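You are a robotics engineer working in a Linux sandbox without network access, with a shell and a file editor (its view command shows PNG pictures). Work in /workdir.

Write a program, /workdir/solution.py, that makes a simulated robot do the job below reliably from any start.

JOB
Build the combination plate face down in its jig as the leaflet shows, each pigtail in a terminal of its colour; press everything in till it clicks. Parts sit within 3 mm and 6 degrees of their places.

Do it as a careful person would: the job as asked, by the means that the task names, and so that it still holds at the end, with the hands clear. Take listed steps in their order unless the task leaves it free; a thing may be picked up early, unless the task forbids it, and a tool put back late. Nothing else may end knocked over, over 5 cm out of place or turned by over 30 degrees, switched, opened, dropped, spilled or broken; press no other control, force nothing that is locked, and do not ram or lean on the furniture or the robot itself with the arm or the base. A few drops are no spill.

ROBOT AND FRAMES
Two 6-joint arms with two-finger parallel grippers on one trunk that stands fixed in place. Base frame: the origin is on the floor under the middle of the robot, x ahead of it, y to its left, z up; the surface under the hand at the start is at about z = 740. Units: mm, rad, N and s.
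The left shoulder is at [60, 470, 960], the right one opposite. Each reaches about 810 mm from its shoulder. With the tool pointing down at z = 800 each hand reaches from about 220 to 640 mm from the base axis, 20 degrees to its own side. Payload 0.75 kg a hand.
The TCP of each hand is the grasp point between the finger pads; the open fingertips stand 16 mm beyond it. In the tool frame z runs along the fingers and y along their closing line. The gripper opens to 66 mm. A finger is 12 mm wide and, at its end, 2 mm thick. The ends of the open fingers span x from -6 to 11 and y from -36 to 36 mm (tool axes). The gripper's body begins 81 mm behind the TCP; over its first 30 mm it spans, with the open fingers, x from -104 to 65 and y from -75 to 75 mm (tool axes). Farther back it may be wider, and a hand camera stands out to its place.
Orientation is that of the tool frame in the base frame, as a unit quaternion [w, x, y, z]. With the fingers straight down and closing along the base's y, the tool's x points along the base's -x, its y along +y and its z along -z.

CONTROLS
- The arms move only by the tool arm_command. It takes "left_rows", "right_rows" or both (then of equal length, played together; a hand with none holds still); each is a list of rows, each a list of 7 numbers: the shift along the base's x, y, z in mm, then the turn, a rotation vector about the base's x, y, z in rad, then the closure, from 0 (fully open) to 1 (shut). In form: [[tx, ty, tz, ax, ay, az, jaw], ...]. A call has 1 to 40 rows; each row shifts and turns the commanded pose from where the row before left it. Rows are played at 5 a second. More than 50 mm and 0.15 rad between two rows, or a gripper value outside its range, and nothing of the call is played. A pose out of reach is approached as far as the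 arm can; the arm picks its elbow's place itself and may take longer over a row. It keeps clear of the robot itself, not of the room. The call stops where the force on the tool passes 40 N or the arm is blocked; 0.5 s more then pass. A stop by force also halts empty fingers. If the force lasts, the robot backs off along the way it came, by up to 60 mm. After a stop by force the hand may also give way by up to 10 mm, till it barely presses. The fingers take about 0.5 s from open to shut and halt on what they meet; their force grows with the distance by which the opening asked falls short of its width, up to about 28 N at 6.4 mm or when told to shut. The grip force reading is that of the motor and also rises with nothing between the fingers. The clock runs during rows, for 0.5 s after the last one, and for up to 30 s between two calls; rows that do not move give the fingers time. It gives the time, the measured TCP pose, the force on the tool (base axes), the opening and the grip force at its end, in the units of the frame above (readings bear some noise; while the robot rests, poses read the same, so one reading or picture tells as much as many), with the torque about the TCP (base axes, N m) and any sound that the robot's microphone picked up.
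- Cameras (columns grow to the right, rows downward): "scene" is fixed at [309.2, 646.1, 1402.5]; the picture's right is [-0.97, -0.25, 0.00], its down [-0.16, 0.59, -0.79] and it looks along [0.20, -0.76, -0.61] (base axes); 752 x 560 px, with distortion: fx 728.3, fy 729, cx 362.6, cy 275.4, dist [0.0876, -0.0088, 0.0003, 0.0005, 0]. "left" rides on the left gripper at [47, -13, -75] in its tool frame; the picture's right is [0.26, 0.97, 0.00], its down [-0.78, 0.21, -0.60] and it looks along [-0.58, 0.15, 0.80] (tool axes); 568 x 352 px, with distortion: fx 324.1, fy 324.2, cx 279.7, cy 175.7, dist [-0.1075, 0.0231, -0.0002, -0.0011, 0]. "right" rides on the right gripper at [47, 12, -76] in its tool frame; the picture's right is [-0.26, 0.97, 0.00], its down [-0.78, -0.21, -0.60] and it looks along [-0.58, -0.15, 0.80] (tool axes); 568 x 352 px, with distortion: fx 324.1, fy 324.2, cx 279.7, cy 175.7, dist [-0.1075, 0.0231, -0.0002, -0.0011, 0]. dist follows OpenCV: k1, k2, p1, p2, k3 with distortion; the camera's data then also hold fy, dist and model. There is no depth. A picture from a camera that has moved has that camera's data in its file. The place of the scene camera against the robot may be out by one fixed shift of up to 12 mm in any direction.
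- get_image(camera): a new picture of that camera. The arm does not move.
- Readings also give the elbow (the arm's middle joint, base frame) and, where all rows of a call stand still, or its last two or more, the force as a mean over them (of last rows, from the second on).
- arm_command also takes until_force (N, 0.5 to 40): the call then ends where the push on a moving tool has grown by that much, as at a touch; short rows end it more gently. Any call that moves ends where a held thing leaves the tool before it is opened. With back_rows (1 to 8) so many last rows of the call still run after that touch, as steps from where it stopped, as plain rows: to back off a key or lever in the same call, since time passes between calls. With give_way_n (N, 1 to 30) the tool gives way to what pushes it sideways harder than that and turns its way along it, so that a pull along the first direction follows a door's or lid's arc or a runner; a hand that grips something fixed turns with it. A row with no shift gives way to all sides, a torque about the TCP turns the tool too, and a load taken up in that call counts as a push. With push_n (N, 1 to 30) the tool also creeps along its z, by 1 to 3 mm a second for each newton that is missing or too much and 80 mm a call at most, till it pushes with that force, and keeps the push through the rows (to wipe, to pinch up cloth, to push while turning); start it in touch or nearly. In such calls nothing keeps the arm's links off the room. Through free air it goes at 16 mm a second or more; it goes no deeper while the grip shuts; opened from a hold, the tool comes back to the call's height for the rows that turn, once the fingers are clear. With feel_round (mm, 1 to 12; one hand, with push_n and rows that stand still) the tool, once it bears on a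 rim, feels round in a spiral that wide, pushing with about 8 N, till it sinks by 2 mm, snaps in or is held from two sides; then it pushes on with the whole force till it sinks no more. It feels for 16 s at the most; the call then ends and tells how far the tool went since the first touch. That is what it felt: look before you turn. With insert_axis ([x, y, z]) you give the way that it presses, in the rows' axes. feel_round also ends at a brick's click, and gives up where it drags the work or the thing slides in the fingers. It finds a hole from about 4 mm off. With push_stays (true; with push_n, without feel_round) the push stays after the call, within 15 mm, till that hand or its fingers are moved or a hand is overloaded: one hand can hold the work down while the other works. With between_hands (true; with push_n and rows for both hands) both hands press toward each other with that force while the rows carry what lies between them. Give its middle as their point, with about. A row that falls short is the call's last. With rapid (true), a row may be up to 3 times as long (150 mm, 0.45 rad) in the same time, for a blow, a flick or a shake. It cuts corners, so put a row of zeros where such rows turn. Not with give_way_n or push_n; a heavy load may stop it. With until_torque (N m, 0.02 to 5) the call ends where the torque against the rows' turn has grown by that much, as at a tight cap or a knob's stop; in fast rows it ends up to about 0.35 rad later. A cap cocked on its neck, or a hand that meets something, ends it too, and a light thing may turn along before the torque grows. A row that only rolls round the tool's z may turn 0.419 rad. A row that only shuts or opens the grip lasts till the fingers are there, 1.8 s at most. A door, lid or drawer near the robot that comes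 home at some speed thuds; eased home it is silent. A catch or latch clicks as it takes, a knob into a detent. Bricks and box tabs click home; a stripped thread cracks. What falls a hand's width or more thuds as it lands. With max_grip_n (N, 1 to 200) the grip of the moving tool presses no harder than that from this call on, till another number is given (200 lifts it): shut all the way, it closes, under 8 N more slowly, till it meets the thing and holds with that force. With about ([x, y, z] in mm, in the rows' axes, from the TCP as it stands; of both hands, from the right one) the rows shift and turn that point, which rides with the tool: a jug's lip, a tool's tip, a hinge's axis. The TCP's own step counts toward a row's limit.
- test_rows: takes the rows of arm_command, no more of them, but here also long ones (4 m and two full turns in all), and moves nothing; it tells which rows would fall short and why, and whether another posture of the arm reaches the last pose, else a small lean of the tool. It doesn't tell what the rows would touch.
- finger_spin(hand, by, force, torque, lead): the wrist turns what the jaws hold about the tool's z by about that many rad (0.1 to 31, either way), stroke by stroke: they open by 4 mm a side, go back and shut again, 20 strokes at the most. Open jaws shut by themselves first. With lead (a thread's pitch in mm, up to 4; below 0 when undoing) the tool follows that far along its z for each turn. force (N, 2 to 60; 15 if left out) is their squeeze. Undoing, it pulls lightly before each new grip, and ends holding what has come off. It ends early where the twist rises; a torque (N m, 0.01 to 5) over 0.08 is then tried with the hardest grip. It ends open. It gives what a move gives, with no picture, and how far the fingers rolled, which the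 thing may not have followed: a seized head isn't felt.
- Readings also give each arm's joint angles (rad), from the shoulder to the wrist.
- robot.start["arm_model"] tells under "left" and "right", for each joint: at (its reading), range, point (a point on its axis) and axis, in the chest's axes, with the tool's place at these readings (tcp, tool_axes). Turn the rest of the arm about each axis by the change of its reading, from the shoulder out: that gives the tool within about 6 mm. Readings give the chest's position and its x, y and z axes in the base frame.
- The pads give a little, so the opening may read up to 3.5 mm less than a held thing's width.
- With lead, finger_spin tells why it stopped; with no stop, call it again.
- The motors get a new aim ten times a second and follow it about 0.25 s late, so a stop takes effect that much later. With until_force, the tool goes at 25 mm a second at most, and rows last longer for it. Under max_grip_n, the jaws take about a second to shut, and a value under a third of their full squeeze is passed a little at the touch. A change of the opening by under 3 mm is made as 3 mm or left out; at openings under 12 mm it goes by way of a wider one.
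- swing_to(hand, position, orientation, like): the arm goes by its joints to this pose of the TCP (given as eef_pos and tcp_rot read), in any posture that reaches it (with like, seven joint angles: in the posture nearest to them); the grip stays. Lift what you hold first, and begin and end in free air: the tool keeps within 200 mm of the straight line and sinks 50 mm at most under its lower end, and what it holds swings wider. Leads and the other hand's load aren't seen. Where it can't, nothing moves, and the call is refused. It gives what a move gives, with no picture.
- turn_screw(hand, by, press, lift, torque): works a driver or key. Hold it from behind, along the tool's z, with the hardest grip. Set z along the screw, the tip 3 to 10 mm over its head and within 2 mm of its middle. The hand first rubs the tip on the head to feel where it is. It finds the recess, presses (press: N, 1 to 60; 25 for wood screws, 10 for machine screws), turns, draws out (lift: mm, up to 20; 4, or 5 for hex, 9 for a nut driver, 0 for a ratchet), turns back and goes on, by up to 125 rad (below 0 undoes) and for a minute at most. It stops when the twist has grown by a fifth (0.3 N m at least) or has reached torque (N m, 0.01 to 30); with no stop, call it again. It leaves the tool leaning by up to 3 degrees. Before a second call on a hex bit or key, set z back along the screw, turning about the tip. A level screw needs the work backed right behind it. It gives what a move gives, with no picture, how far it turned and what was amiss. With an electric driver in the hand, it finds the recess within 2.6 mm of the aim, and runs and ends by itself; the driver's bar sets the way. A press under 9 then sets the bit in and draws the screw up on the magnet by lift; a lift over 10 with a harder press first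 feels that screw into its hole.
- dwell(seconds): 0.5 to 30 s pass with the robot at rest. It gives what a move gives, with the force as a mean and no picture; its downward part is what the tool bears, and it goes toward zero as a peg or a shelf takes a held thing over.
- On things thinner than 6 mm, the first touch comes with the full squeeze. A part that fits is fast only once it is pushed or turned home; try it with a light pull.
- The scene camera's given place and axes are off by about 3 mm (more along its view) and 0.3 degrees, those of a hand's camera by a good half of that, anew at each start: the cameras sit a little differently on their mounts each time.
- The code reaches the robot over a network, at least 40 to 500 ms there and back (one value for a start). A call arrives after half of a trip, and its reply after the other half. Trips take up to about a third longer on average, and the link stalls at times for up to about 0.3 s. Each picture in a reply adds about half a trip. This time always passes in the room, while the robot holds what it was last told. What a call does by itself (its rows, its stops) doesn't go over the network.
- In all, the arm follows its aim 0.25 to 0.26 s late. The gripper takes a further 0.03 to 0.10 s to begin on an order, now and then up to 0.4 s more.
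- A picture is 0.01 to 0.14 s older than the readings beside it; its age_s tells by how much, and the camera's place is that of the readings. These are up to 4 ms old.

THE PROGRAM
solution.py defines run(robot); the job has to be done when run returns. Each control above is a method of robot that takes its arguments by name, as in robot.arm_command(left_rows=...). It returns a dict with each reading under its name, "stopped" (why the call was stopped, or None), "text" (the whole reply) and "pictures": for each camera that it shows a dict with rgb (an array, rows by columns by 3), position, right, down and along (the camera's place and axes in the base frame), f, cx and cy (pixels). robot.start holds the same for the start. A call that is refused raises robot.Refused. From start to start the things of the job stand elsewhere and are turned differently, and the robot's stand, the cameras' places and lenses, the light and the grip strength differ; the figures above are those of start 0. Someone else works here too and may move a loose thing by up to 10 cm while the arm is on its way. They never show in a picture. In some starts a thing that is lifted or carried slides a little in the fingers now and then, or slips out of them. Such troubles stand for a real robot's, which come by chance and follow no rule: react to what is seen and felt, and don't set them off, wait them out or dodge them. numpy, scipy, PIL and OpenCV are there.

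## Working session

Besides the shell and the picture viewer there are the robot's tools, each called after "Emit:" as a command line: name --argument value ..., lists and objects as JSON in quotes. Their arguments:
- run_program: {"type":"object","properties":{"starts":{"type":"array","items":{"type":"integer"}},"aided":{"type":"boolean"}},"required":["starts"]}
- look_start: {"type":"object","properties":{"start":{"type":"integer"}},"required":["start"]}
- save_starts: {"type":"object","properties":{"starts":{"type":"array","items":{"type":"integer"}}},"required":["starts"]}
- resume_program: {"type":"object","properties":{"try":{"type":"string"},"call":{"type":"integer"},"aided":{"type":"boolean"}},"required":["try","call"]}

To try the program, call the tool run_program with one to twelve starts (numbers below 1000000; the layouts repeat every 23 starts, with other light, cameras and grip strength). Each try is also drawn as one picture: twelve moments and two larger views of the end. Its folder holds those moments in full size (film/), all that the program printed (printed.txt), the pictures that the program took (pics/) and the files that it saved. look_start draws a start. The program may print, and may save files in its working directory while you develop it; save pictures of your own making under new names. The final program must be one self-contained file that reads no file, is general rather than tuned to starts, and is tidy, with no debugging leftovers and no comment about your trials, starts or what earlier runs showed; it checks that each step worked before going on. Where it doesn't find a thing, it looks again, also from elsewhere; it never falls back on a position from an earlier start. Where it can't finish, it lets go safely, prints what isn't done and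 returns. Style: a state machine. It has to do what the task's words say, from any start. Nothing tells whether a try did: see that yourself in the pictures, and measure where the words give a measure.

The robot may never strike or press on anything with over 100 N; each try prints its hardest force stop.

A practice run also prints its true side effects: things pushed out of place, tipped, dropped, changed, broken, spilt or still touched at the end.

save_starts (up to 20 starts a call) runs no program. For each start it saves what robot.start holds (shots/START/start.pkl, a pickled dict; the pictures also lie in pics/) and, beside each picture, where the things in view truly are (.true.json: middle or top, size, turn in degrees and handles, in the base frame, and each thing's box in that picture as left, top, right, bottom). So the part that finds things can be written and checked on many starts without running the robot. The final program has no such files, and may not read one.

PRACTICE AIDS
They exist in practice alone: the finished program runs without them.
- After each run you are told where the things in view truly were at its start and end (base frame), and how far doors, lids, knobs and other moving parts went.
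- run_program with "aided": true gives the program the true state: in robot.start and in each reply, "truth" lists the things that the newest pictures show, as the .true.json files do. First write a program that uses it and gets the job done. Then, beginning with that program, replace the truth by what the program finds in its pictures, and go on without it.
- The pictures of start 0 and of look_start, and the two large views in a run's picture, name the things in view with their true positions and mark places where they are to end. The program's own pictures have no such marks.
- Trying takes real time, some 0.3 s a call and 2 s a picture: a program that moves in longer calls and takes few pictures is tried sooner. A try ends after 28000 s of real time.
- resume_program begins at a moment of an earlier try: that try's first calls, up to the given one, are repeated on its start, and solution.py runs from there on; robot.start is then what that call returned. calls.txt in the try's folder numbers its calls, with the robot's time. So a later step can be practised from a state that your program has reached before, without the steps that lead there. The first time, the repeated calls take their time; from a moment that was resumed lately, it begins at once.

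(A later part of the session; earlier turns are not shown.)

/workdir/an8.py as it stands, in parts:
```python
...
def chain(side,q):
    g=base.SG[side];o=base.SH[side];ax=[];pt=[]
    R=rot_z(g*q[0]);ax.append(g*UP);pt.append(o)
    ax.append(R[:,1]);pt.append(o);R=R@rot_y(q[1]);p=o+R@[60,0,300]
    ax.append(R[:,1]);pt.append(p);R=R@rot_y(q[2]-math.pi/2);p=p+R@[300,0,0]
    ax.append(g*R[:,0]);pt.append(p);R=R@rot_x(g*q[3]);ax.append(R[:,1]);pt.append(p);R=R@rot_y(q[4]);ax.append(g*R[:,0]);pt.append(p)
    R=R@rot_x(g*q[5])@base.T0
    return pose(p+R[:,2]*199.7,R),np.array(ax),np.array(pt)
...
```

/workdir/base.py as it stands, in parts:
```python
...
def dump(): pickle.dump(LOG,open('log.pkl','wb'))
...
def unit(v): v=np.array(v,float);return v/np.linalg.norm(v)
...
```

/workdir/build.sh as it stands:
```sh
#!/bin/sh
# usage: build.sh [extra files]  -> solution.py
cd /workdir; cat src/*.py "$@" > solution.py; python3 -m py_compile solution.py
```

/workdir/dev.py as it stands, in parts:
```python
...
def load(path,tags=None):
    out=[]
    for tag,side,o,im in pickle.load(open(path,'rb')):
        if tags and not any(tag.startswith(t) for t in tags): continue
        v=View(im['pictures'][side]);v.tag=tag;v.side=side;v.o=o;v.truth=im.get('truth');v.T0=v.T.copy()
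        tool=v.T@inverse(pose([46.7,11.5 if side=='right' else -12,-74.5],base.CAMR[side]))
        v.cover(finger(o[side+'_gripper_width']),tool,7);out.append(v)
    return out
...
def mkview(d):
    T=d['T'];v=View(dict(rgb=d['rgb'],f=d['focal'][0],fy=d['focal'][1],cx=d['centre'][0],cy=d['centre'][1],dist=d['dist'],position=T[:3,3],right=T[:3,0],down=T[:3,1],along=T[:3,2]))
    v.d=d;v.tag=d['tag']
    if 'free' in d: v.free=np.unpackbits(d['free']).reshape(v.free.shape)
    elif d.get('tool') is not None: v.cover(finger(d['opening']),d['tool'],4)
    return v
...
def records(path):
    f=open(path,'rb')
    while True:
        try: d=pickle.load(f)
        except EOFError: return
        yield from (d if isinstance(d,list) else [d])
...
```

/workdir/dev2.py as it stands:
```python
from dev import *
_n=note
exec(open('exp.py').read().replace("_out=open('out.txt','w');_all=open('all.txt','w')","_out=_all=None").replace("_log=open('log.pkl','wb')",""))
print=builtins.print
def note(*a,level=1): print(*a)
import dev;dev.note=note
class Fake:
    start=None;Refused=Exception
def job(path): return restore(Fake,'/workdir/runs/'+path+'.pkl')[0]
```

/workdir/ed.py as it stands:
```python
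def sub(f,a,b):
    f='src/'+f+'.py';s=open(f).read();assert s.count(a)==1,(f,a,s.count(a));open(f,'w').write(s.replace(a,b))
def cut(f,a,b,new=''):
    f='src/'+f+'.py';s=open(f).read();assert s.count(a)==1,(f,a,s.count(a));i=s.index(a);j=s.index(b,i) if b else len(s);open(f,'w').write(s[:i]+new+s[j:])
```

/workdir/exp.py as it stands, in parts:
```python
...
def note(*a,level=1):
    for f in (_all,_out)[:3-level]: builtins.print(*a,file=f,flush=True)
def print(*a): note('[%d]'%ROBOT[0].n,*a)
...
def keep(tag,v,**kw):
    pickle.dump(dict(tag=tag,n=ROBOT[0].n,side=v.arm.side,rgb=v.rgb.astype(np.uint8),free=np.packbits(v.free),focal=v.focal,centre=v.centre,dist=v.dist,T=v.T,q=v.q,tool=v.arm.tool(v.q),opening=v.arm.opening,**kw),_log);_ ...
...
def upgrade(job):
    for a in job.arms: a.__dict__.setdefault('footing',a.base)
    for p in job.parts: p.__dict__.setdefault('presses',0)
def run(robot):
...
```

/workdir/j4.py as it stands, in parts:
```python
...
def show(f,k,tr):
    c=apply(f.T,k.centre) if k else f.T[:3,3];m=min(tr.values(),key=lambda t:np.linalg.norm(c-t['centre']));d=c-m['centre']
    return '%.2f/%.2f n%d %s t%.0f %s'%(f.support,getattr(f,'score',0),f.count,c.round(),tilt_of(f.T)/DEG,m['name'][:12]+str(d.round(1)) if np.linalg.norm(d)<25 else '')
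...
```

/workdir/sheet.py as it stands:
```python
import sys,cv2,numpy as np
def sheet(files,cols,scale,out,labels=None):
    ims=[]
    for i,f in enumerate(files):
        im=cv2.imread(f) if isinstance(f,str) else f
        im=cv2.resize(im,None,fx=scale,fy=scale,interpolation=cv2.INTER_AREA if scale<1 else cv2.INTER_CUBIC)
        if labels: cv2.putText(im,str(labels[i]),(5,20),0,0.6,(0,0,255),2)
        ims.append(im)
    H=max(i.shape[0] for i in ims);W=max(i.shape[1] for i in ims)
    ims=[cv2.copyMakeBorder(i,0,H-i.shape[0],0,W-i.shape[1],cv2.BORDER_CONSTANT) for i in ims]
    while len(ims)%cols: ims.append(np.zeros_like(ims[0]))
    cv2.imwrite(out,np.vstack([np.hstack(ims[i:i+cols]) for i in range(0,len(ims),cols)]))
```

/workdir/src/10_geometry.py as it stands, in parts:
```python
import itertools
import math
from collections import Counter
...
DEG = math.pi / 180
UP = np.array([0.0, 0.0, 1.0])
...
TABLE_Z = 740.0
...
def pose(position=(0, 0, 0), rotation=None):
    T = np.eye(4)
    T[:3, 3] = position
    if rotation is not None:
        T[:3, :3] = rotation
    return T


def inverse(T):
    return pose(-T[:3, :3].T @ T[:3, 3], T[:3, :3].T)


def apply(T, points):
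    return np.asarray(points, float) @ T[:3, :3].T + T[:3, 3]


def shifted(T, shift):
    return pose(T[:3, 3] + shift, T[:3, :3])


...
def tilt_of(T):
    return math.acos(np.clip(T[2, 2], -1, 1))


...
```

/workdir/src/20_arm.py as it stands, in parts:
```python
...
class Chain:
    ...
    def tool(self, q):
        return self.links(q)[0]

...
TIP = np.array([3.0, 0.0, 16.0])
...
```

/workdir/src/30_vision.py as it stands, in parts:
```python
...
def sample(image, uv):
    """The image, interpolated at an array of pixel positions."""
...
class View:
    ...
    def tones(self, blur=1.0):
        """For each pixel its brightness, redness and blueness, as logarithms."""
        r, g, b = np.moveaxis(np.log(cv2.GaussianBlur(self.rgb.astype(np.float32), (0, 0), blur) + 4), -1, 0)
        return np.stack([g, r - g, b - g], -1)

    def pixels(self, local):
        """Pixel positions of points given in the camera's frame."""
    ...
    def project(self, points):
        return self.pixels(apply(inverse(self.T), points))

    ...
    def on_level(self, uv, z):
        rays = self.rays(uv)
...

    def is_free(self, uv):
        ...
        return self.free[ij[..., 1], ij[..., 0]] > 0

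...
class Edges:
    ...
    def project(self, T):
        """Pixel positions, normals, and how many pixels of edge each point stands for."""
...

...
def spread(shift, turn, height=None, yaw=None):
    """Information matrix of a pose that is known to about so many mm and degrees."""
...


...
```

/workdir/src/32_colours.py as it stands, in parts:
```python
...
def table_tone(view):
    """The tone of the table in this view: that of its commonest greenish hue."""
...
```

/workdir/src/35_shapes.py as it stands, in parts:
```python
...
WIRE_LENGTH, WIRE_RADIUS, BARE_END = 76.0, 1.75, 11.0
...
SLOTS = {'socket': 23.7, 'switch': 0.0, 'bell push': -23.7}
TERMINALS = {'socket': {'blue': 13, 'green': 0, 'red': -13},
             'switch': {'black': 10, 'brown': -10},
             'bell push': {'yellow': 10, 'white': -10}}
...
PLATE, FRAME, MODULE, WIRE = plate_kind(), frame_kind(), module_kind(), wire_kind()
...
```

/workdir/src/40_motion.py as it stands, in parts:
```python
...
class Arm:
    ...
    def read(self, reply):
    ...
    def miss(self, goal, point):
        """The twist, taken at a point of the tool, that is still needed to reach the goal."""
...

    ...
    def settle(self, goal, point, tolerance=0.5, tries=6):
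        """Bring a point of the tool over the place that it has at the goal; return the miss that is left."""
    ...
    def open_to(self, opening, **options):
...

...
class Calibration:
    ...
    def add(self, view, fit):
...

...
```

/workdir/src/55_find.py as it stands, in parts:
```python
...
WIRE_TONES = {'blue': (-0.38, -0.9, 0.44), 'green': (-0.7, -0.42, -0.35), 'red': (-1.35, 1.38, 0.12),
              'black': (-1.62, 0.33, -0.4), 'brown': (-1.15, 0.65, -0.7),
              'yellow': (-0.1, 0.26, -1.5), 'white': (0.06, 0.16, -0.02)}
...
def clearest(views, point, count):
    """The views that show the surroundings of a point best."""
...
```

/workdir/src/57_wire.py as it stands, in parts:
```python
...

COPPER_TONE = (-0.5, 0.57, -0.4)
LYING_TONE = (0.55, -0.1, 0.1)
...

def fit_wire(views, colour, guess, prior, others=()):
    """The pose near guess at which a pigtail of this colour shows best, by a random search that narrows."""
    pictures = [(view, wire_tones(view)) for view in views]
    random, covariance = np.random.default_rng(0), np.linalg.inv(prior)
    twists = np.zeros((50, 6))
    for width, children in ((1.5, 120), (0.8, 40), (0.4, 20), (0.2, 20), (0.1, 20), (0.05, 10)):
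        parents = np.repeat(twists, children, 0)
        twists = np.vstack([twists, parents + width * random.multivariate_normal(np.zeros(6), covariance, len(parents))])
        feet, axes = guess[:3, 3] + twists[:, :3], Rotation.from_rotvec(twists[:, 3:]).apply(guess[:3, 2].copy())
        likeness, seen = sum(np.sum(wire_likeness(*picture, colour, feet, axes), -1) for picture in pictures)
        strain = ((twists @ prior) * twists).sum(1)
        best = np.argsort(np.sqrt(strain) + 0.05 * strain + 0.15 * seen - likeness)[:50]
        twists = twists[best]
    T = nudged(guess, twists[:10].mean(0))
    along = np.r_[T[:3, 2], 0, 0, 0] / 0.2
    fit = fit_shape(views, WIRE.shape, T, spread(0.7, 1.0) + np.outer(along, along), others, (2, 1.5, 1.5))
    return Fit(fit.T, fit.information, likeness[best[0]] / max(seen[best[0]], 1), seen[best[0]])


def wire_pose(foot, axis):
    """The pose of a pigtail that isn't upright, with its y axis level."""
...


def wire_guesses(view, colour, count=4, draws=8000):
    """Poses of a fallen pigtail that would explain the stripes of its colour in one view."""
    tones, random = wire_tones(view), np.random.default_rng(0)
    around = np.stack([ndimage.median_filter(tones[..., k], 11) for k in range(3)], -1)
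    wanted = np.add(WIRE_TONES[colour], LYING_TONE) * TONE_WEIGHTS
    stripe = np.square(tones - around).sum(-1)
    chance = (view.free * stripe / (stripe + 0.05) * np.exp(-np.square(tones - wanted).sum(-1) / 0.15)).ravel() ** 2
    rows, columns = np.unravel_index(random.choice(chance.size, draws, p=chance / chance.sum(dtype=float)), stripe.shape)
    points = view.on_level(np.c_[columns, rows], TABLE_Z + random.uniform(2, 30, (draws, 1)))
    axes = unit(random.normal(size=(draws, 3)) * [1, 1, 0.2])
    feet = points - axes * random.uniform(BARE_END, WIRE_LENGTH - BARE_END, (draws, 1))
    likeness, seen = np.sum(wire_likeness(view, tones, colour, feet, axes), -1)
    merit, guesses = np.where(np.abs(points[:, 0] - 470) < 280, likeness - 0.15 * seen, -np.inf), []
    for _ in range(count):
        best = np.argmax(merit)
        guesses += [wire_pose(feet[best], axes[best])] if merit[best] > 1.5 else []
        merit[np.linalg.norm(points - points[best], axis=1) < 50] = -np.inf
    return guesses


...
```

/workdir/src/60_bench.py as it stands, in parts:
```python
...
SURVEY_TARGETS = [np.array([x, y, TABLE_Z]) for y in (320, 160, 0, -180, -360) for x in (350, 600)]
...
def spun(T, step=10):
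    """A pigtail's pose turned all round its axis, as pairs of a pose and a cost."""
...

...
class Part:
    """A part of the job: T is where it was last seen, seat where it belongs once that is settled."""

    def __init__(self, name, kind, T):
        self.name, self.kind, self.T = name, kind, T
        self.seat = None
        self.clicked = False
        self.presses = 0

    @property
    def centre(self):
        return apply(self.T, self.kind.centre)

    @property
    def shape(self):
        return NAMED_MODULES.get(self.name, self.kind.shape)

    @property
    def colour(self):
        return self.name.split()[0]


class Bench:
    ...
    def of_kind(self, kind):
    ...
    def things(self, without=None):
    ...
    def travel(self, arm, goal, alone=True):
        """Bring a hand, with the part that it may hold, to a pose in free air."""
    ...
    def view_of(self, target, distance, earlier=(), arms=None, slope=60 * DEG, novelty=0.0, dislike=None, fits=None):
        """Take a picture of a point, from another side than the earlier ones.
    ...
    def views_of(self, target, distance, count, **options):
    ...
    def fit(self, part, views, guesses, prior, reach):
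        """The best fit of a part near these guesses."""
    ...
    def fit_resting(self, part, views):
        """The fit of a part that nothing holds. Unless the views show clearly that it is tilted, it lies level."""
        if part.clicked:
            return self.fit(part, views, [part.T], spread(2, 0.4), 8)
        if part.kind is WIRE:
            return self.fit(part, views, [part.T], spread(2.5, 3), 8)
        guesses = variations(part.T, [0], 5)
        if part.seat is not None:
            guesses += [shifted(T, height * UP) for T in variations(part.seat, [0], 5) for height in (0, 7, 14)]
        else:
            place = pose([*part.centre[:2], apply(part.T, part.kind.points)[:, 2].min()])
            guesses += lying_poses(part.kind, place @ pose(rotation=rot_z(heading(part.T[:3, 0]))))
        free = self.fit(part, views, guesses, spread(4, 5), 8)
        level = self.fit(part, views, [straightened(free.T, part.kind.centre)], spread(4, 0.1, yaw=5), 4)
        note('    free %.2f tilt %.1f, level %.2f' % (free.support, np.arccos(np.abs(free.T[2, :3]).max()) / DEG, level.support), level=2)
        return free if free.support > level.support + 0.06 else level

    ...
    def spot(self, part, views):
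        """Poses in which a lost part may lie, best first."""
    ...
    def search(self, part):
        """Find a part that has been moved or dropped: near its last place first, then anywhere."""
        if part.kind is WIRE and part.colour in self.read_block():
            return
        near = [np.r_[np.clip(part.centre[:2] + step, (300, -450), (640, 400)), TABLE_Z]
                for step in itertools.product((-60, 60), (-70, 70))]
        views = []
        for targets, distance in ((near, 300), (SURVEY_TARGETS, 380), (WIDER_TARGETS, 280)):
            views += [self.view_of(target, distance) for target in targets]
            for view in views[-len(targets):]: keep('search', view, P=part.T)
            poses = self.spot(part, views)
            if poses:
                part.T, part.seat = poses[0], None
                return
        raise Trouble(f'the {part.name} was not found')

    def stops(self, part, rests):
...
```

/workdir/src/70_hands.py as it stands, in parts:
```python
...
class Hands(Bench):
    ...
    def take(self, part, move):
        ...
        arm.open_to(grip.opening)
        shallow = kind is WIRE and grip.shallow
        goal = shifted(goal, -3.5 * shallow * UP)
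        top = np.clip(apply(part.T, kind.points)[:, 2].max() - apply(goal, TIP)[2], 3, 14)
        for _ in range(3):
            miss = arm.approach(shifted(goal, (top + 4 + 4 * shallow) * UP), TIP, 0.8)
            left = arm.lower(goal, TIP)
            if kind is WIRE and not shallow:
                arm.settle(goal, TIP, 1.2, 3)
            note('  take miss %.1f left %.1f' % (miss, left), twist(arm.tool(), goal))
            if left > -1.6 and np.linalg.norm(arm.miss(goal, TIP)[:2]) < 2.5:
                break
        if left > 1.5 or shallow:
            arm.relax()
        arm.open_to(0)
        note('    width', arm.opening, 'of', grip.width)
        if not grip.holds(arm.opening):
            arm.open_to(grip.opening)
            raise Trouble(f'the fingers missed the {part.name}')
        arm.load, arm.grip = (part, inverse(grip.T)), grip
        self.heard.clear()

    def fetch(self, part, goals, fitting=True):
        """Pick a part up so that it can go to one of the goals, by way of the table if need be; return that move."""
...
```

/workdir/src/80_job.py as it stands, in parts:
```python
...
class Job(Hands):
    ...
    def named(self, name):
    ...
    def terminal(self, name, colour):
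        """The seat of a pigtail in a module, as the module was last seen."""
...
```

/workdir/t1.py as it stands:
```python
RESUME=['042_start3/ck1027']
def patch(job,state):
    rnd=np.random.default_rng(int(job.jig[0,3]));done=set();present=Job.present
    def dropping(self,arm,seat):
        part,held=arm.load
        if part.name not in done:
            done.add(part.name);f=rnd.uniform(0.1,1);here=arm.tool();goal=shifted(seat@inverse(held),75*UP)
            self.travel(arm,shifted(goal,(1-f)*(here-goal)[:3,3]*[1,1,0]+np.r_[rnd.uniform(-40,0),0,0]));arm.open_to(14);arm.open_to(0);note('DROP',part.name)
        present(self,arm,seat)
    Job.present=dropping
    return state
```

View /workdir/o.png

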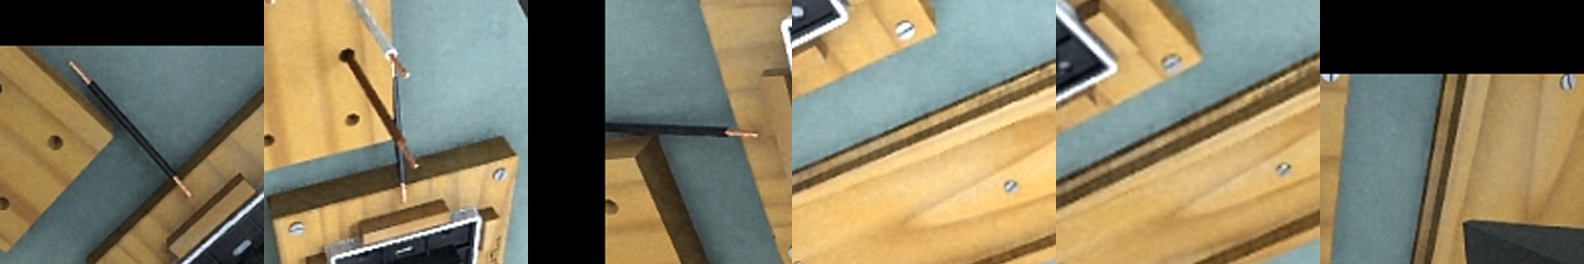

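```bash
cd /workdir && cat > t2.py <<'E'
RESUME=['038_start12/ck940','043_start3/ck1333','038_start9/ck574']
def patch(job,state):
    rnd=np.random.default_rng(int(job.jig[0,3]))
    for part in job.of_kind(WIRE):
        if part.clicked or part.T[2,3]>800: continue
        name=[n for n in SLOTS if part.colour in TERMINALS[n]][0];seat=job.terminal(name,part.colour)
        m=job.fetch(part,spun(seat));arm=m.arm;held=arm.load[1]
        f=rnd.uniform(0.1,1);here=arm.tool();goal=shifted(m.target@inverse(held),75*UP)
        job.travel(arm,shifted(goal,(1-f)*(here-goal)[:3,3]*[1,1,0]+np.r_[rnd.uniform(-70,0),0,0]));arm.open_to(14);arm.load=None
    near=[np.r_[job.jig[:2,3]+step,TABLE_Z] for step in itertools.product((-60,60),(-70,70))]
    for v in job.views_of(job.block[:3,3]+25*UP,220,3,slope=45*DEG): keep('block',v,P=job.block)
    for t in near: keep('near',job.view_of(t,300),P=job.jig)
    for t in SURVEY_TARGETS: keep('far',job.view_of(t,380),P=job.jig)
    r=job.robot.get_image(camera='scene');pickle.dump([x for x in r['truth'] if 'pigtail' in x['name'] or 'face plate' in x['name']],open('truth.pkl','wb'))
    raise SystemError
E
./build.sh exp.py t2.py
```

```text
(no output)
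```

Emit:
resume_program --try "038_start12" --call 940 --aided true

```text
start 12: the program ran to its end; ended at 1894 s after 94 calls; force stops 1, the hardest at 40 N; side effects: none; picture: runs/044_start12/film.png
truly, at the start (base frame, mm): white face plate middle [440.0, 130.0, 753.0], turned 148.0 degrees; black module frame middle [588.0, 222.0, 758.0], turned 92.0 degrees; white socket module middle [621.0, -343.0, 751.0], turned -126.0 degrees; cream switch module middle [684.0, -186.0, 751.0], turned -76.0 degrees; grey bell push module middle [311.0, -253.0, 751.0], turned -59.0 degrees; blue pigtail middle [598.0, -168.0, 788.0], turned -90.0 degrees; green pigtail middle [599.0, -200.0, 788.0], turned -90.0 degrees; red pigtail middle [561.0, -167.0, 788.0], turned -90.0 degrees; black pigtail middle [598.0, -232.0, 788.0], turned -90.0 degrees; brown pigtail middle [561.0, -199.0, 788.0], turned -90.0 degrees; yellow pigtail middle [597.0, -264.0, 788.0], turned -90.0 degrees; white pigtail middle [562.0, -232.0, 788.0], turned -90.0 degrees; third blue terminal lever middle [493.0, -364.0, 776.0], turned to 60.0 degrees (shut 0.0, open 60.0); third orange terminal lever middle [510.0, -356.0, 776.0], turned to 60.0 degrees (shut 0.0, open 60.0); second blue terminal lever middle [501.0, -382.0, 776.0], turned to 60.0 degrees (shut 0.0, open 60.0); second orange terminal lever middle [519.0, -374.0, 776.0], turned to 60.0 degrees (shut 0.0, open 60.0)
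truly, at the end (base frame, mm): white face plate middle [540.0, -31.0, 762.0], turned -90.0 degrees; black module frame middle [540.0, -31.0, 768.0], turned -90.0 degrees; white socket module middle [540.0, -7.0, 775.0], turned -90.0 degrees; cream switch module middle [540.0, -31.0, 775.0], turned -89.0 degrees; grey bell push module middle [539.0, -54.0, 776.0], turned -90.0 degrees; blue pigtail middle [496.0, -156.0, 742.0], turned -42.0 degrees; green pigtail middle [646.0, -164.0, 752.0], turned -73.0 degrees; red pigtail middle [561.0, -167.0, 788.0], turned -90.0 degrees; black pigtail middle [435.0, -77.0, 742.0], turned 77.0 degrees; brown pigtail middle [561.0, -199.0, 788.0], turned -90.0 degrees; yellow pigtail middle [600.0, -262.0, 788.0], turned -89.0 degrees; white pigtail middle [562.0, -232.0, 788.0], turned -90.0 degrees; third orange terminal lever middle [510.0, -356.0, 776.0], turned to 60.0 degrees (shut 0.0, open 60.0); second orange terminal lever middle [519.0, -374.0, 776.0], turned to 60.0 degrees (shut 0.0, open 60.0); third blue terminal lever middle [493.0, -364.0, 776.0], turned to 60.0 degrees (shut 0.0, open 60.0); lever-terminal switch middle [510.0, -378.0, 754.0], turned -65.0 degrees
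truly, parts that move: third blue terminal lever turns from 0 (shut) to 60 (open) degrees: 60 at the start, 60 to 60 on the way, 60 at the end; third orange terminal lever turns from 0 (shut) to 60 (open) degrees: 60 at the start, 60 to 60 on the way, 60 at the end; second blue terminal lever turns from 0 (shut) to 60 (open) degrees: 60 at the start, 60 to 60 on the way, 60 at the end; second orange terminal lever turns from 0 (shut) to 60 (open) degrees: 60 at the start, 60 to 60 on the way, 60 at the end; first blue terminal lever turns from 0 (shut) to 60 (open) degrees: 60 at the start, 60 to 60 on the way, 60 at the end; first orange terminal lever turns from 0 (shut) to 60 (open) degrees: 60 at the start, 60 to 60 on the way, 60 at the end
```

Emit:
resume_program --try "043_start3" --call 1333 --aided true

```text
start 3: the program ran to its end; ended at 2540 s after 134 calls; force stops 0; side effects: none; picture: runs/045_start3/film.png
truly, at the start (base frame, mm): white face plate middle [357.0, 42.0, 753.0], turned 12.0 degrees; black module frame middle [530.0, 46.0, 759.0], turned -7.0 degrees; white socket module middle [426.0, -310.0, 751.0], turned 9.0 degrees; cream switch module middle [407.0, -222.0, 751.0], turned 76.0 degrees; grey bell push module middle [620.0, -69.0, 751.0], turned 71.0 degrees; blue pigtail middle [548.0, -218.0, 788.0], turned -90.0 degrees; green pigtail middle [549.0, -250.0, 788.0], turned -90.0 degrees; red pigtail middle [511.0, -217.0, 788.0], turned -90.0 degrees; black pigtail middle [548.0, -282.0, 788.0], turned -90.0 degrees; brown pigtail middle [511.0, -248.0, 788.0], turned -90.0 degrees; yellow pigtail middle [547.0, -314.0, 788.0], turned -90.0 degrees; white pigtail middle [512.0, -282.0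, 788.0], turned -90.0 degrees; third orange terminal lever middle [460.0, -406.0, 776.0], turned to 60.0 degrees (shut 0.0, open 60.0); third blue terminal lever middle [443.0, -414.0, 776.0], turned to 60.0 degrees (shut 0.0, open 60.0); second orange terminal lever middle [469.0, -424.0, 776.0], turned to 60.0 degrees (shut 0.0, open 60.0); second blue terminal lever middle [452.0, -432.0, 776.0], turned to 60.0 degrees (shut 0.0, open 60.0)
truly, at the end (base frame, mm): white face plate middle [490.0, -80.0, 762.0], turned -90.0 degrees; black module frame middle [490.0, -80.0, 768.0], turned -90.0 degrees; white socket module middle [490.0, -56.0, 775.0], turned -90.0 degrees; cream switch module middle [490.0, -80.0, 775.0], turned -90.0 degrees; grey bell push module middle [490.0, -104.0, 775.0], turned -90.0 degrees; blue pigtail middle [503.0, -56.0, 819.0], turned -123.0 degrees; green pigtail middle [490.0, -56.0, 819.0], turned 87.0 degrees; red pigtail middle [477.0, -56.0, 819.0], turned -64.0 degrees; black pigtail middle [489.0, -194.0, 751.0], turned 171.0 degrees; brown pigtail middle [398.0, -136.0, 742.0], turned 49.0 degrees; yellow pigtail middle [445.0, -296.0, 742.0], turned -31.0 degrees; white pigtail middle [404.0, -239.0, 742.0], turned -54.0 degrees; third orange terminal lever middle [460.0, -406.0, 776.0], turned to 60.0 degrees (shut 0.0, open 60.0); third blue terminal lever middle [443.0, -414.0, 776.0], turned to 60.0 degrees (shut 0.0, open 60.0); second orange terminal lever middle [469.0, -424.0, 776.0], turned to 60.0 degrees (shut 0.0, open 60.0); second blue terminal lever middle [452.0, -432.0, 776.0], turned to 60.0 degrees (shut 0.0, open 60.0)
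truly, parts that move: third orange terminal lever turns from 0 (shut) to 60 (open) degrees: 60 at the start, 60 to 60 on the way, 60 at the end; third blue terminal lever turns from 0 (shut) to 60 (open) degrees: 60 at the start, 60 to 60 on the way, 60 at the end; second orange terminal lever turns from 0 (shut) to 60 (open) degrees: 60 at the start, 60 to 60 on the way, 60 at the end; second blue terminal lever turns from 0 (shut) to 60 (open) degrees: 60 at the start, 60 to 60 on the way, 60 at the end; first orange terminal lever turns from 0 (shut) to 60 (open) degrees: 60 at the start, 60 to 60 on the way, 60 at the end; first blue terminal lever turns from 0 (shut) to 60 (open) degrees: 60 at the start, 60 to 60 on the way, 60 at the end
```

```bash
cd /workdir && cut -c1-190 runs/044_start12/out.txt | tail -42
```

```text
      (957 arm_command:  / thud, thud)
      TRUTH 957 blue pigtail [-37, -42, -156] t90
  move right cost 2.0 width 3.5 own 1.0 lean [26, 25] True [540.  -1. 780.]
  hover 0.78 n37 [-0.3 -0.4 -0.1 | -0.2 -0.8 -0.0]
  take miss 0.6 left 0.1 [0.5 0.7 -5.5 | 0.3 0.6 -0.2]
    width 2.3 of 3.5
      TRUTH 975 green pigtail [-1, 0, 25] t2
      TRUTH 976 green pigtail [-12, 24, 94] t2
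      TRUTH 977 green pigtail [1, 1, -17] t2
      TRUTH 978 green pigtail [59, 11, -138] t107
  move right cost 1.9 width 3.5 own 1.0 lean [26, 25] True [550. -25. 780.]
  hover 0.91 n30 [-0.3 0.5 -0.1 | 0.1 0.2 0.0]
  take miss 0.5 left -3.2 [-0.1 -0.7 -1.5 | -0.9 0.8 0.2]
  take miss 0.8 left -1.2 [0.2 -0.7 -1.3 | -0.2 0.0 -0.1]
    width 2.3 of 3.5
      TRUTH 1000 black pigtail [-1, -1, 24] t3
      TRUTH 1001 black pigtail [-105, 165, 84] t1
      TRUTH 1002 black pigtail [-2, 2, -5] t1
      (1003 arm_command:  / thud, thud)
      TRUTH 1003 black pigtail [-55, -11, -149] t90
  move right cost 0.7 width 3.5 own 0.0 lean [22, 20] True [550. -48. 780.]
  hover 0.88 n33 [0.1 -0.6 -0.0 | -0.8 -0.4 -0.0]
  take miss 0.6 left -1.9 [0.5 -0.5 -2.1 | -0.0 0.7 0.2]
  take miss 0.5 left -1.6 [0.3 0.9 -0.8 | 0.1 0.1 -0.4]
  take miss 0.8 left -0.9 [-0.7 -0.4 -0.8 | 0.2 0.5 -0.3]
    width 2.3 of 3.5
      (1034 arm_command: stopped in row 6 (right hand): the held thing left the tool; the comma / None) [5.6, 1.8, 1.0] [0.312, 0.754, 0.0, 1.293, 0.18, 0.88, -0.49] [1.5, 0.4, 1.5] [0.133, 
      TRUTH 1034 yellow pigtail [3, 2, 0] t4
Traceback (most recent call last):
  File "solution.py", line 2423, in run
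    job,state=restore(robot,'/workdir/runs/'+min(RESUME,key=age)+'.pkl');upgrade(job);job.run(patch(job,state))
                                                                                              ~~~~~^^^^^^^^^^^
  File "solution.py", line 2434, in patch
    job.travel(arm,shifted(goal,(1-f)*(here-goal)[:3,3]*[1,1,0]+np.r_[rnd.uniform(-70,0),0,0]));arm.open_to(14);arm.load=None
    ~~~~~~~~~~^^^^^^^^^^^^^^^^^^^^^^^^^^^^^^^^^^^^^^^^^^^^^^^^^^^^^^^^^^^^^^^^^^^^^^^^^^^^^^^^^
  File "solution.py", line 1586, in travel
    self.check_hold(arm)
    ~~~~~~~~~~~~~~~^^^^^
  File "solution.py", line 1595, in check_hold
    raise Trouble(f'the {part.name} slipped out of the fingers')
<run_path>.Trouble: the yellow pigtail slipped out of the fingers
```

```bash
cd /workdir && grep -n "stopped" runs/044_start12/out.txt | cut -c1-300; tail -4 runs/044_start12/calls.txt; grep -h "stopped" runs/03[89]_*/out.txt runs/04*/out.txt | cut -c7-260 | head -20
```

```text
33:      (1034 arm_command: stopped in row 6 (right hand): the held thing left the tool; the comma / None) [5.6, 1.8, 1.0] [0.312, 0.754, 0.0, 1.293, 0.18, 0.88, -0.49] [1.5, 0.4, 1.5] [0.133, -0.258, 0.0, 2.049, 0.049, 1.326, 0.178]
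1031 1888.2 s arm_command
1032 1889.8 s arm_command
1033 1892.0 s arm_command
1034 1894.0 s arm_command
(342 arm_command: stopped in row 4 (right hand): the force on the tool passed its limit at 40 N (the readings are from after the stop); the commanded pose is now the measured one / None)
(936 arm_command: stopped in row 4 (right hand): the force on the tool passed its limit at 40 N (the readings are from after the stop); the commanded pose is now the measured one / None)
Trouble: the right arm was stopped on its way: stopped in row 4 (right hand): the force on the tool passed its limit at 40 N (the readings are from after the stop); the commanded pose is now the measured one
(1553 arm_command: stopped in row 4 (right hand): the force on the tool passed its limit at 45 N (the readings are from after the stop); the commanded pose is now the measured one / None)
(896 arm_command: stopped in row 4 (right hand): the force on the tool passed its limit at 40 N (the readings are from after the stop); the commanded pose is now the measured one / None)
(1581 arm_command: stopped in row 5 (right hand): the force on the tool passed its limit at 40 N (the readings are from after the stop); the commanded pose is now the measured one / None)
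 Trouble: the right arm was stopped on its way: stopped in row 5 (right hand): the force on the tool passed its limit at 40 N (the readings are from after the stop); the commanded pose is now the measured one
(345 arm_command: stopped in row 6 (right hand): the held thing left the tool; the commanded pose is now the measured one / None)
Trouble: the right arm was stopped on its way: stopped in row 6 (right hand): the held thing left the tool; the commanded pose is now the measured one
(1034 arm_command: stopped in row 6 (right hand): the held thing left the tool; the comma / None) [5.6, 1.8, 1.0] [0.312, 0.754, 0.0, 1.293, 0.18, 0.88, -0.49] [1.5, 0.4, 1.5] [0.133, -0.258, 0.0, 2.049, 0.049, 1.326, 0.178]
```

```bash
cd /workdir && grep -B2 -A1 "passed its limit at .. N (the readings are from after the stop); the commanded pose is now the measured one / " runs/038_*/out.txt | cut -c10-125
```

```text
start0/out.txt-  take miss 1.0 left -0.2 [0.2 0.4 -0.2 | 0.1 0.2 -0.1]
start0/out.txt-    width 39.3 of 40
start0/out.txt:      (342 arm_command: stopped in row 4 (right hand): the force on the tool passed its limit at 40 N
start0/out.txt-  pressed 30 Fz 3 [9.2 9.1 5.7 5.1 4.3 3.2 3.1 2.4] []

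start1/out.txt-  take miss 0.3 left 0.3 [-1.2 0.5 0.3 | -0.1 -0.5 -0.1]
start1/out.txt-    width 2.1 of 3.5
start1/out.txt:      (936 arm_command: stopped in row 4 (right hand): the force on the tool passed its limit at 40 N
start1/out.txt-[936] Trouble: the right arm was stopped on its way: stopped in row 4 (right hand): the force on the 

start1/out.txt-  enter miss 1.0 [-0.8 0.6 15.3 | 0.5 -0.2 0.2]
start1/out.txt-  entered left 6.9 [4.0 3.5 6.9 | 1.0 -1.0 0.1] 3.3
start1/out.txt:      (1553 arm_command: stopped in row 4 (right hand): the force on the tool passed its limit at 45 
start1/out.txt-  pressed 19 Fz 3 [   6.9   -4.5  -25.5  -43.5  -65.7  -94.7 -110.6 -110.1] []

start12/out.txt-  enter miss 3.0 [-1.1 2.8 14.7 | 7.1 -1.6 -0.2]
start12/out.txt-  entered left 14.8 [1.3 2.8 14.8 | 7.7 -2.0 -0.4] 5.5
start12/out.txt:      (896 arm_command: stopped in row 4 (right hand): the force on the tool passed its limit at 40 
start12/out.txt-  pressed 38 Fz 4 [14.8 13.6  8.   3.9  3.9  2.6  2.3  2.2  2.2  1.5] []

start12/out.txt-  take miss 0.5 left -0.0 [-0.6 0.5 -0.0 | -0.1 0.6 -0.0]
start12/out.txt-    width 2.3 of 3.5
start12/out.txt:      (1581 arm_command: stopped in row 5 (right hand): the force on the tool passed its limit at 40
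start12/out.txt-[1581] Trouble: the right arm was stopped on its way: stopped in row 5 (right hand): the force on th
```

```bash
cd /workdir && cat > k10.py <<'E'
from k2 import *
import dev
def cases():
    for run,ck,lo,hi,cs in (('045_start3','043_start3/ck1333',0,9999,dict(black=(489,-194,751),brown=(398,-136,742),yellow=(445,-296,742),white=(404,-239,742))),
        ('042_start3','042_start3/ck717',716,780,dict(blue=(465,-196,742))),('042_start3','042_start3/ck1063',1062,1110,dict(green=(390,-91,742))),
        ('042_start3','042_start3/ck717',880,1000,dict(blue=(518,-320,764))),('043_start3','043_start3/ck1208',1207,1260,dict(red=(410,-86,754)))):
        R=[d for d in records('runs/%s/log.pkl'%run) if d['tag'] in('search','near','far') and lo<d['n']<hi]
        for col,c in cs.items(): yield job(ck),[mkview(d) for d in R],col,np.add(c,[2,4,0.])
if __name__=='__main__':
  for J,vs,col,c in cases():
    near=clearest(vs,c,4);best=None
    for yaw in range(0,360,30):
        ax=unit(np.array([math.cos(yaw*DEG),math.sin(yaw*DEG),.15*(c[2]>745)]))
        f=fit_wire(near,col,wire_pose(c-38*ax,ax),spread(3,10))
        if best is None or f.support>best.support: best=f
    t=lambda r:np.median([np.median(sample(v.tones(.4)-table_tone(v).astype(np.float32),v.project(apply(best.T,np.outer(r,UP)))),0) for v in near],0)
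    print(col,len(vs),apply(best.T,WIRE.centre).round(),'%.2f'%best.support,t(range(14,62,2)),'want',np.add(WIRE_TONES[col],LYING_TONE),'bare',t([3,5,7,9,67,69,71,73]))
E
ls runs/042_start3 runs/043_start3 | grep ck | tr '\n' ' '; python k10.py
```

```text
ck1027.pkl ck1063.pkl ck1206.pkl ck1223.pkl ck1250.pkl ck1280.pkl ck684.pkl ck717.pkl ck791.pkl ck901.pkl ck1027.pkl ck1064.pkl ck1170.pkl ck1208.pkl ck1297.pkl ck1333.pkl ck1379.pkl ck1396.pkl ck1413.pkl ck1430.pkl black 14 [ 497. -162.  754.] 0.51 [-0.52  0.37 -0.41] want [-1.07  0.23 -0.3 ] bare [-0.46  0.35 -0.4 ]
brown 14 [ 400. -134.  742.] 0.38 [-0.72  0.4  -0.19] want [-0.6   0.55 -0.6 ] bare [-0.08  0.22 -0.08]
yellow 14 [ 447. -292.  743.] 0.19 [ 0.27  0.16 -0.53] want [ 0.45  0.16 -1.4 ] bare [ 0.01  0.23 -0.08]
white 14 [ 406. -237.  743.] 0.49 [0.33 0.15 0.01] want [0.61 0.06 0.08] bare [-0.04  0.2  -0.08]
blue 4 [ 467. -192.  742.] 0.71 [ 0.04 -0.31  0.17] want [ 0.17 -1.    0.54] bare [-0.08  0.2  -0.04]
green 4 [391. -90. 743.] 0.64 [-0.69 -0.15 -0.07] want [-0.15 -0.52 -0.25] bare [-0.64  0.25 -0.08]
blue 14 [ 519. -316.  766.] 0.49 [ 0.21 -0.68  0.29] want [ 0.17 -1.    0.54] bare [ 0.23  0.3  -0.13]
red 4 [412. -83. 754.] 0.63 [-0.71  1.06  0.25] want [-0.8   1.28  0.22] bare [-0.26  0.42 -0.13]
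```

```bash
cd /workdir && cp src/57_wire.py /tmp/57_old.py && python - <<'E'
from ed import *
sub('70_hands',"""                arm.settle(goal, TIP, 1.2, 3)
""","""                arm.settle(goal, TIP, 1.2, 3)
                left = -arm.miss(goal, TIP)[2]
""")
s=open('src/57_wire.py').read()
a=s.index('COPPER_TONE =');b=s.index('def fit_wire')
s=s[:a]+'''COPPER_TONE, LYING_COPPER_TONE = (-0.5, 0.57, -0.4), (0.05, 0.45, -0.2)
LYING_TONES = {'blue': (0.2, -0.9, 0.45), 'green': (-0.2, -0.65, -0.15), 'red': (-0.8, 1.3, 0.3),
               'black': (-1.4, 0.1, 0.05), 'brown': (-0.9, 0.65, -0.35),
               'yellow': (0.4, 0.25, -1.2), 'white': (0.45, 0.15, 0.05)}
TONE_WEIGHTS = np.array([0.5, 1, 1], np.float32)
STATIONS = np.arange(1.0, WIRE_LENGTH, 2)
PAST_ENDS = np.r_[-STATIONS[:6], WIRE_LENGTH + STATIONS[:6]]


def is_bare(stations):
    return np.abs(np.abs(stations - WIRE_LENGTH / 2) - (WIRE_LENGTH - BARE_END) / 2) < BARE_END / 2


def wire_tones(view):
    return ((view.tones(0.4) - table_tone(view)) * TONE_WEIGHTS).astype(np.float32)


def wire_likeness(view, tones, colour, feet, axes, stations=STATIONS):
    """For each station of each pigtail: how much of a stripe of its colour shows there, and how much could show.

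    From afar the stripe is blurred, and its tone is mixed with that of the ground beside it.
    """
    into, bare, upright = inverse(view.T), is_bare(stations)[:, None], np.abs(axes[:, 2, None, None])
    pure = (upright * np.where(bare, COPPER_TONE, WIRE_TONES[colour])
            + (1 - upright) * np.where(bare, LYING_COPPER_TONE, LYING_TONES[colour])) * TONE_WEIGHTS
    feet, axes = apply(into, feet), axes @ into[:3, :3].T
    centres = feet[:, None] + stations[:, None] * axes[:, None]
    depth = np.maximum(centres[..., 2], 20)
    across = unit(np.cross(axes, feet))[:, None] * np.where(bare, 2.6, 3.3) * np.maximum(depth / 270, 1)[..., None]
    uv = view.pixels(np.stack([centres, centres - across, centres + across, centres + axes[:, None]]))
    middle, left, right = sample(tones, uv[:3])
    stripe = np.minimum(np.square(middle - left).sum(-1), np.square(middle - right).sum(-1))
    shown, wanted = middle - (left + right) / 2, pure - (left + right) / 2
    share = np.clip((shown * wanted).sum(-1) / (np.square(wanted).sum(-1) + 1e-6), np.clip(160 / depth, 0.4, 1), 1)
    match = np.exp(-np.square(shown / share[..., None] - wanted).sum(-1) / 0.25)
    seen = view.is_free(uv[0]) * (depth > 20) * np.linalg.norm(uv[3] - uv[0], axis=-1) / 1.5
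    return seen * match * stripe / (stripe + 0.02 * share), seen


'''+s[b:]
a=s.index('def wire_guesses')
s=s[:a]+'''def wire_merit(views, colour, feet, axes):
    """How well pigtails show as a whole. Unlike other stripes, they have bare ends and don't go on past them."""
    merit = runs_on = 0
    for view in views:
        tones = wire_tones(view)
        likeness, seen = wire_likeness(view, tones, colour, feet, axes)
        merit += ((likeness - 0.25 * seen) * (1 + is_bare(STATIONS))).sum(1)
        runs_on += wire_likeness(view, tones, colour, feet, axes, PAST_ENDS)[0].reshape(len(feet), 2, -1).sum(2)
    return merit - 4 * runs_on.max(1)


def wire_guesses(view, colour, count=4, draws=8000):
    """Poses of a fallen pigtail that would explain the stripes of its colour in one view."""
    tones, random = wire_tones(view), np.random.default_rng(0)
    around = np.stack([ndimage.median_filter(tones[..., k], 11) for k in range(3)], -1)
    shown, wanted = tones - around, LYING_TONES[colour] * TONE_WEIGHTS - around
    alike = np.maximum((shown * unit(wanted)).sum(-1), 0) ** 2 / (np.square(shown).sum(-1) + 0.02)
    chance = (view.free * alike).ravel() ** 6 + 1e-12
    rows, columns = np.unravel_index(random.choice(chance.size, draws, p=chance / chance.sum()), alike.shape)
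    points = view.on_level(np.c_[columns, rows], TABLE_Z + random.uniform(2, 30, (draws, 1)))
    axes = unit(random.normal(size=(draws, 3)) * [1, 1, 0.2])
    feet = points - axes * random.uniform(BARE_END, WIRE_LENGTH - BARE_END, (draws, 1))
    merit, guesses = np.where(np.abs(points[:, 0] - 470) < 280, wire_merit([view], colour, feet, axes), -np.inf), []
    for _ in range(count):
        best = np.argmax(merit)
        guesses += [wire_pose(feet[best], axes[best])] if merit[best] > 0.5 else []
        merit[np.linalg.norm(points - points[best], axis=1) < 40] = -np.inf
    return guesses


def spot_wires(views, colour, others):
    """Poses of fallen pigtails of a colour, best first."""
    found = []
    for T in itertools.chain(*(wire_guesses(view, colour) for view in views)):
        near = clearest(views, apply(T, WIRE.centre), 4)
        for width in (10, 7, 4):
            T = fit_wire(near, colour, T, spread(width, 1.5 * width), others).T
        merit = wire_merit(near, colour, T[None, :3, 3], T[None, :3, 2])[0]
        lower_end = apply(T, np.outer([0, WIRE_LENGTH], UP))[:, 2].min() - TABLE_Z
        note('    wire', apply(T, WIRE.centre).round(), '%.0f merit %.1f' % (lower_end, merit), level=2)
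        if merit > 6 and -5 < lower_end < 60:
            found.append((merit, T))
    return [T for _, T in sorted(found, key=lambda entry: -entry[0])]
'''
open('src/57_wire.py','w').write(s)
E
./build.sh exp.py; cat > k11.py <<'E'
from k10 import *
for k,(J,vs,col,c) in enumerate(cases()):
    if k%2!=int(sys.argv[1]): continue
    L=[];dev.note=lambda *a,**k:L.append((float(a[2].split()[-1]),a[1]));t=time.time()
    Ts=J.spot(J.named(col+' pigtail'),vs)
    d=lambda p:np.linalg.norm(p-c)
    print(col,len(vs),'n',len(L),'%.0fs'%(time.time()-t),'true',sorted([m for m,p in L if d(p)<8])[::-1][:3],'false',[(m,p.astype(int).tolist()) for m,p in sorted(L,key=lambda e:-e[0]) if d(p)>25][:2],flush=True)
E
(python k11.py 0 & python k11.py 1; wait)
```

```text
black 14 n 52 227s true [49.0, 48.8, 48.1] false [(26.6, [492, -112, 774]), (21.3, [493, -112, 773])]
brown 14 n 56 235s true [31.7, 31.5, 31.2] false [(20.0, [718, -102, 802]), (18.6, [718, -103, 802])]
yellow 14 n 31 152s true [45.9, 45.9, 45.8] false [(6.6, [528, -89, 769]), (5.2, [449, 55, 746])]
blue 4 n 6 28s true [41.5, 41.3, 40.4] false [(0.0, [581, 90, 753]), (-2.9, [509, -52, 768])]
white 14 n 53 220s true [30.7, 29.9, 28.2] false [(17.6, [705, -78, 777]), (15.9, [702, -91, 775])]
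green 4 n 6 29s true [25.4] false [(1.9, [498, -13, 744]), (-4.0, [508, -42, 786])]
red 4 n 8 37s true [52.3, 51.9, 50.9] false [(7.7, [474, -45, 785]), (0.2, [500, -50, 784])]
blue 14 n 30 143s true [70.8, 70.8, 70.6] false [(1.5, [525, -27, 776]), (1.3, [690, -518, 791])]
```

```bash
cd /workdir && head -20 src/10_geometry.py; grep -n "^class Fit" -A8 src/30_vision.py; python - <<'E'
from ed import *
sub('57_wire',"def wire_tones(view):","@functools.lru_cache(maxsize=40)\ndef wire_tones(view):")
sub('10_geometry',"import itertools\n","import functools\nimport itertools\n")
s=open('src/57_wire.py').read()
a=s.index('def spot_wires')
s=s[:a]+'''def spot_wires(views, colour, others):
    """Where a fallen pigtail of a colour may lie, as pairs of a merit and a pose."""
    found = []
    for T in itertools.chain(*(wire_guesses(view, colour) for view in views)):
        near = clearest(views, apply(T, WIRE.centre), 4)
        for width in (10, 7, 4):
            T = fit_wire(near, colour, T, spread(width, 1.5 * width), others).T
            merit = wire_merit(near, colour, T[None, :3, 3], T[None, :3, 2])[0]
            if merit < 0:
                break
        lower_end = apply(T, np.outer([0, WIRE_LENGTH], UP))[:, 2].min() - TABLE_Z
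        note('    wire', apply(T, WIRE.centre).round(), '%.0f merit %.1f' % (lower_end, merit), level=2)
        if -5 < lower_end < 60:
            found.append((merit - max(lower_end - 22, 0) / 2, T))
    return found
'''
open('src/57_wire.py','w').write(s)
sub('60_bench',"""        if part.kind is WIRE:
            return spot_wires(views, part.colour, self.things(part))
""","""        if part.kind is WIRE:
            found = [(merit / (1 + sum(np.linalg.norm(apply(T, WIRE.centre) - place) < 30 for place in part.tried)), T)
                     for merit, T in spot_wires(views, part.colour, self.things(part))]
            return [T for merit, T in sorted(found, key=lambda entry: -entry[0]) if merit > 26 - 0.6 * len(views)]
""")
sub('60_bench',"""                part.T, part.seat = poses[0], None
                return
""","""                part.T, part.seat = poses[0], None
                part.tried.append(part.centre)
                return
""")
sub('60_bench',"""        self.presses = 0
""","""        self.presses = 0
        self.tried = []
""")
sub('60_bench','''"""A part of the job: T is where it was last seen, seat where it belongs once that is settled."""''','''"""A part of the job.

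    T is where it was last seen, seat where it belongs once that is settled, and tried lists the places
    that searches for it have led to since it was last held.
    """''')
sub('60_bench',"""            return self.fit(part, views, [part.T], spread(2.5, 3), 8)
""","""            fit = self.fit(part, views, [part.T], spread(2.5, 3), 8)
            if tilt_of(fit.T) > 25 * DEG:
                merit = wire_merit(views, part.colour, fit.T[None, :3, 3], fit.T[None, :3, 2])[0]
                fit.support = min(fit.support, 1.3 * merit / max(fit.count, 1))
            return fit
""")
sub('70_hands',"""        self.heard.clear()

    def fetch""","""        part.tried.clear()
        self.heard.clear()

    def fetch""")
s=open('exp.py').read()
s=s.replace("p.__dict__.setdefault('presses',0)","p.__dict__.setdefault('presses',0);p.__dict__.setdefault('tried',[])")
open('exp.py','w').write(s)
E
./build.sh exp.py; cat > k9.py <<'E'
from k2 import *
for run,ck in (('042_start3','ck717'),('043_start3','ck1333')):
    J=job(run+'/'+ck);upgrade(J);G={}
    for d in records('runs/%s/log.pkl'%run):
        if d['tag'].startswith('locate') and 'pig' in d['tag'] and tilt_of(d['P'])>.5: G.setdefault(d['n'],[]).append(d)
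    for n,ds in G.items():
        p=J.named(ds[0]['tag'][7:]);old=p.T;p.T=ds[0]['P'];c=p.clicked;p.clicked=False;f=J.fit_resting(p,[mkview(d) for d in ds]);print(n,p.name,p.centre.round(),'%.2f'%f.support);p.T=old;p.clicked=c
E
python k9.py
```

```text
import itertools
import math
from collections import Counter

import cv2
import numpy as np
from scipy import ndimage
from scipy.optimize import linear_sum_assignment
from scipy.spatial import ConvexHull
from scipy.spatial.transform import Rotation

# ---------------------------------------------------------------------------
# Geometry. Poses are 4 x 4 matrices, lengths mm, angles rad.
# ---------------------------------------------------------------------------

DEG = math.pi / 180
UP = np.array([0.0, 0.0, 1.0])
DOWN = np.diag([-1.0, 1.0, -1.0])
HALF_TURN = np.diag([-1.0, -1.0, 1.0, 1.0])
TABLE_Z = 740.0
155:class Fit:
156-    """A pose found in pictures: its information matrix and the share of edges that agree."""
157-
158-    def __init__(self, T, information, support, count):
159-        self.T, self.information, self.support, self.count = T, information, support, count
160-
161-
162-def spread(shift, turn, height=None, yaw=None):
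163-    """Information matrix of a pose that is known to about so many mm and degrees."""
761 blue pigtail [ 467. -192.  743.] 0.78
804 blue pigtail [ 468. -190.  743.] 0.76
980 blue pigtail [ 520. -317.  765.] 0.59
1106 green pigtail [391. -88. 743.] 0.69
1107 green pigtail [ 456. -189.  742.] 0.77
1251 red pigtail [411. -83. 754.] 0.58
1378 black pigtail [463.  57. 731.] -0.27
1395 black pigtail [462.  67. 744.] -0.20
1412 black pigtail [462.  65. 741.] -0.20
1429 black pigtail [462.  63. 741.] -0.07
1446 black pigtail [461.  64. 740.] -0.13
```

```bash
cd /workdir && ls -la runs/039_start9/log.pkl 2>&1 | cut -c20-; python k2.py 039_start9 0 9999 2>&1 | cut -c1-110 | tail -12; sed -i "s#^RESUME=.*#RESUME=['043_start3/ck1333']#; s/done=set()/done={'black pigtail'}/" t1.py; ./build.sh exp.py t1.py
```

```text
agent 38806333 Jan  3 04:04 runs/039_start9/log.pkl
797 bla 0.65 n54 [14.3 -1.2 24.8] -35.2 -0.0 old [14.4 -1.1 25.5] -35.8 face 0.93 0.6s
807 bla 0.61 n50 [14.3 -1.7 25.5] -35.5 -0.1 old [14.4 -1.5 25.4] -35.2 face 0.93 0.5s
861 bro 0.66 n39 [3.4 0.2 5.9] -32.6 0.2 old [2.8 0.1 5.7] -33.4 face 0.94 0.5s
871 bro 0.57 n36 [3.2 0.  6.6] -33.7 -0.0 old [ 2.4 -0.   6.5] -34.9 face 0.94 0.5s
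879 bro 0.62 n37 [ 1.9 -0.1  7.4] -35.8 0.0 old [2.4 0.  6.7] -34.6 face 0.94 0.5s
932 yel 0.82 n37 [ 0.8 -0.   9.1] -28.1 0.3 old [ 0.9 -0.1  9.4] -28.1 face 0.97 0.5s
942 yel 0.89 n32 [1.  0.1 8.1] -28.5 0.5 old [1.  0.  8.3] -28.6 face 0.96 0.5s
996 whi 0.56 n30 [ 0.8 -0.3 10. ] -28.6 -0.1 old [ 0.8 -0.3 10. ] -28.4 face 1.00 0.5s
1006 whi 0.59 n27 [1.3 0.1 8.4] -28.7 0.1 old [ 0.9 -0.   8.5] -28.8 face 0.99 0.5s
1016 whi 0.62 n28 [1.2 0.1 8.5] -28.6 0.1 old [1.4 0.1 8.5] -28.2 face 0.99 0.5s
```

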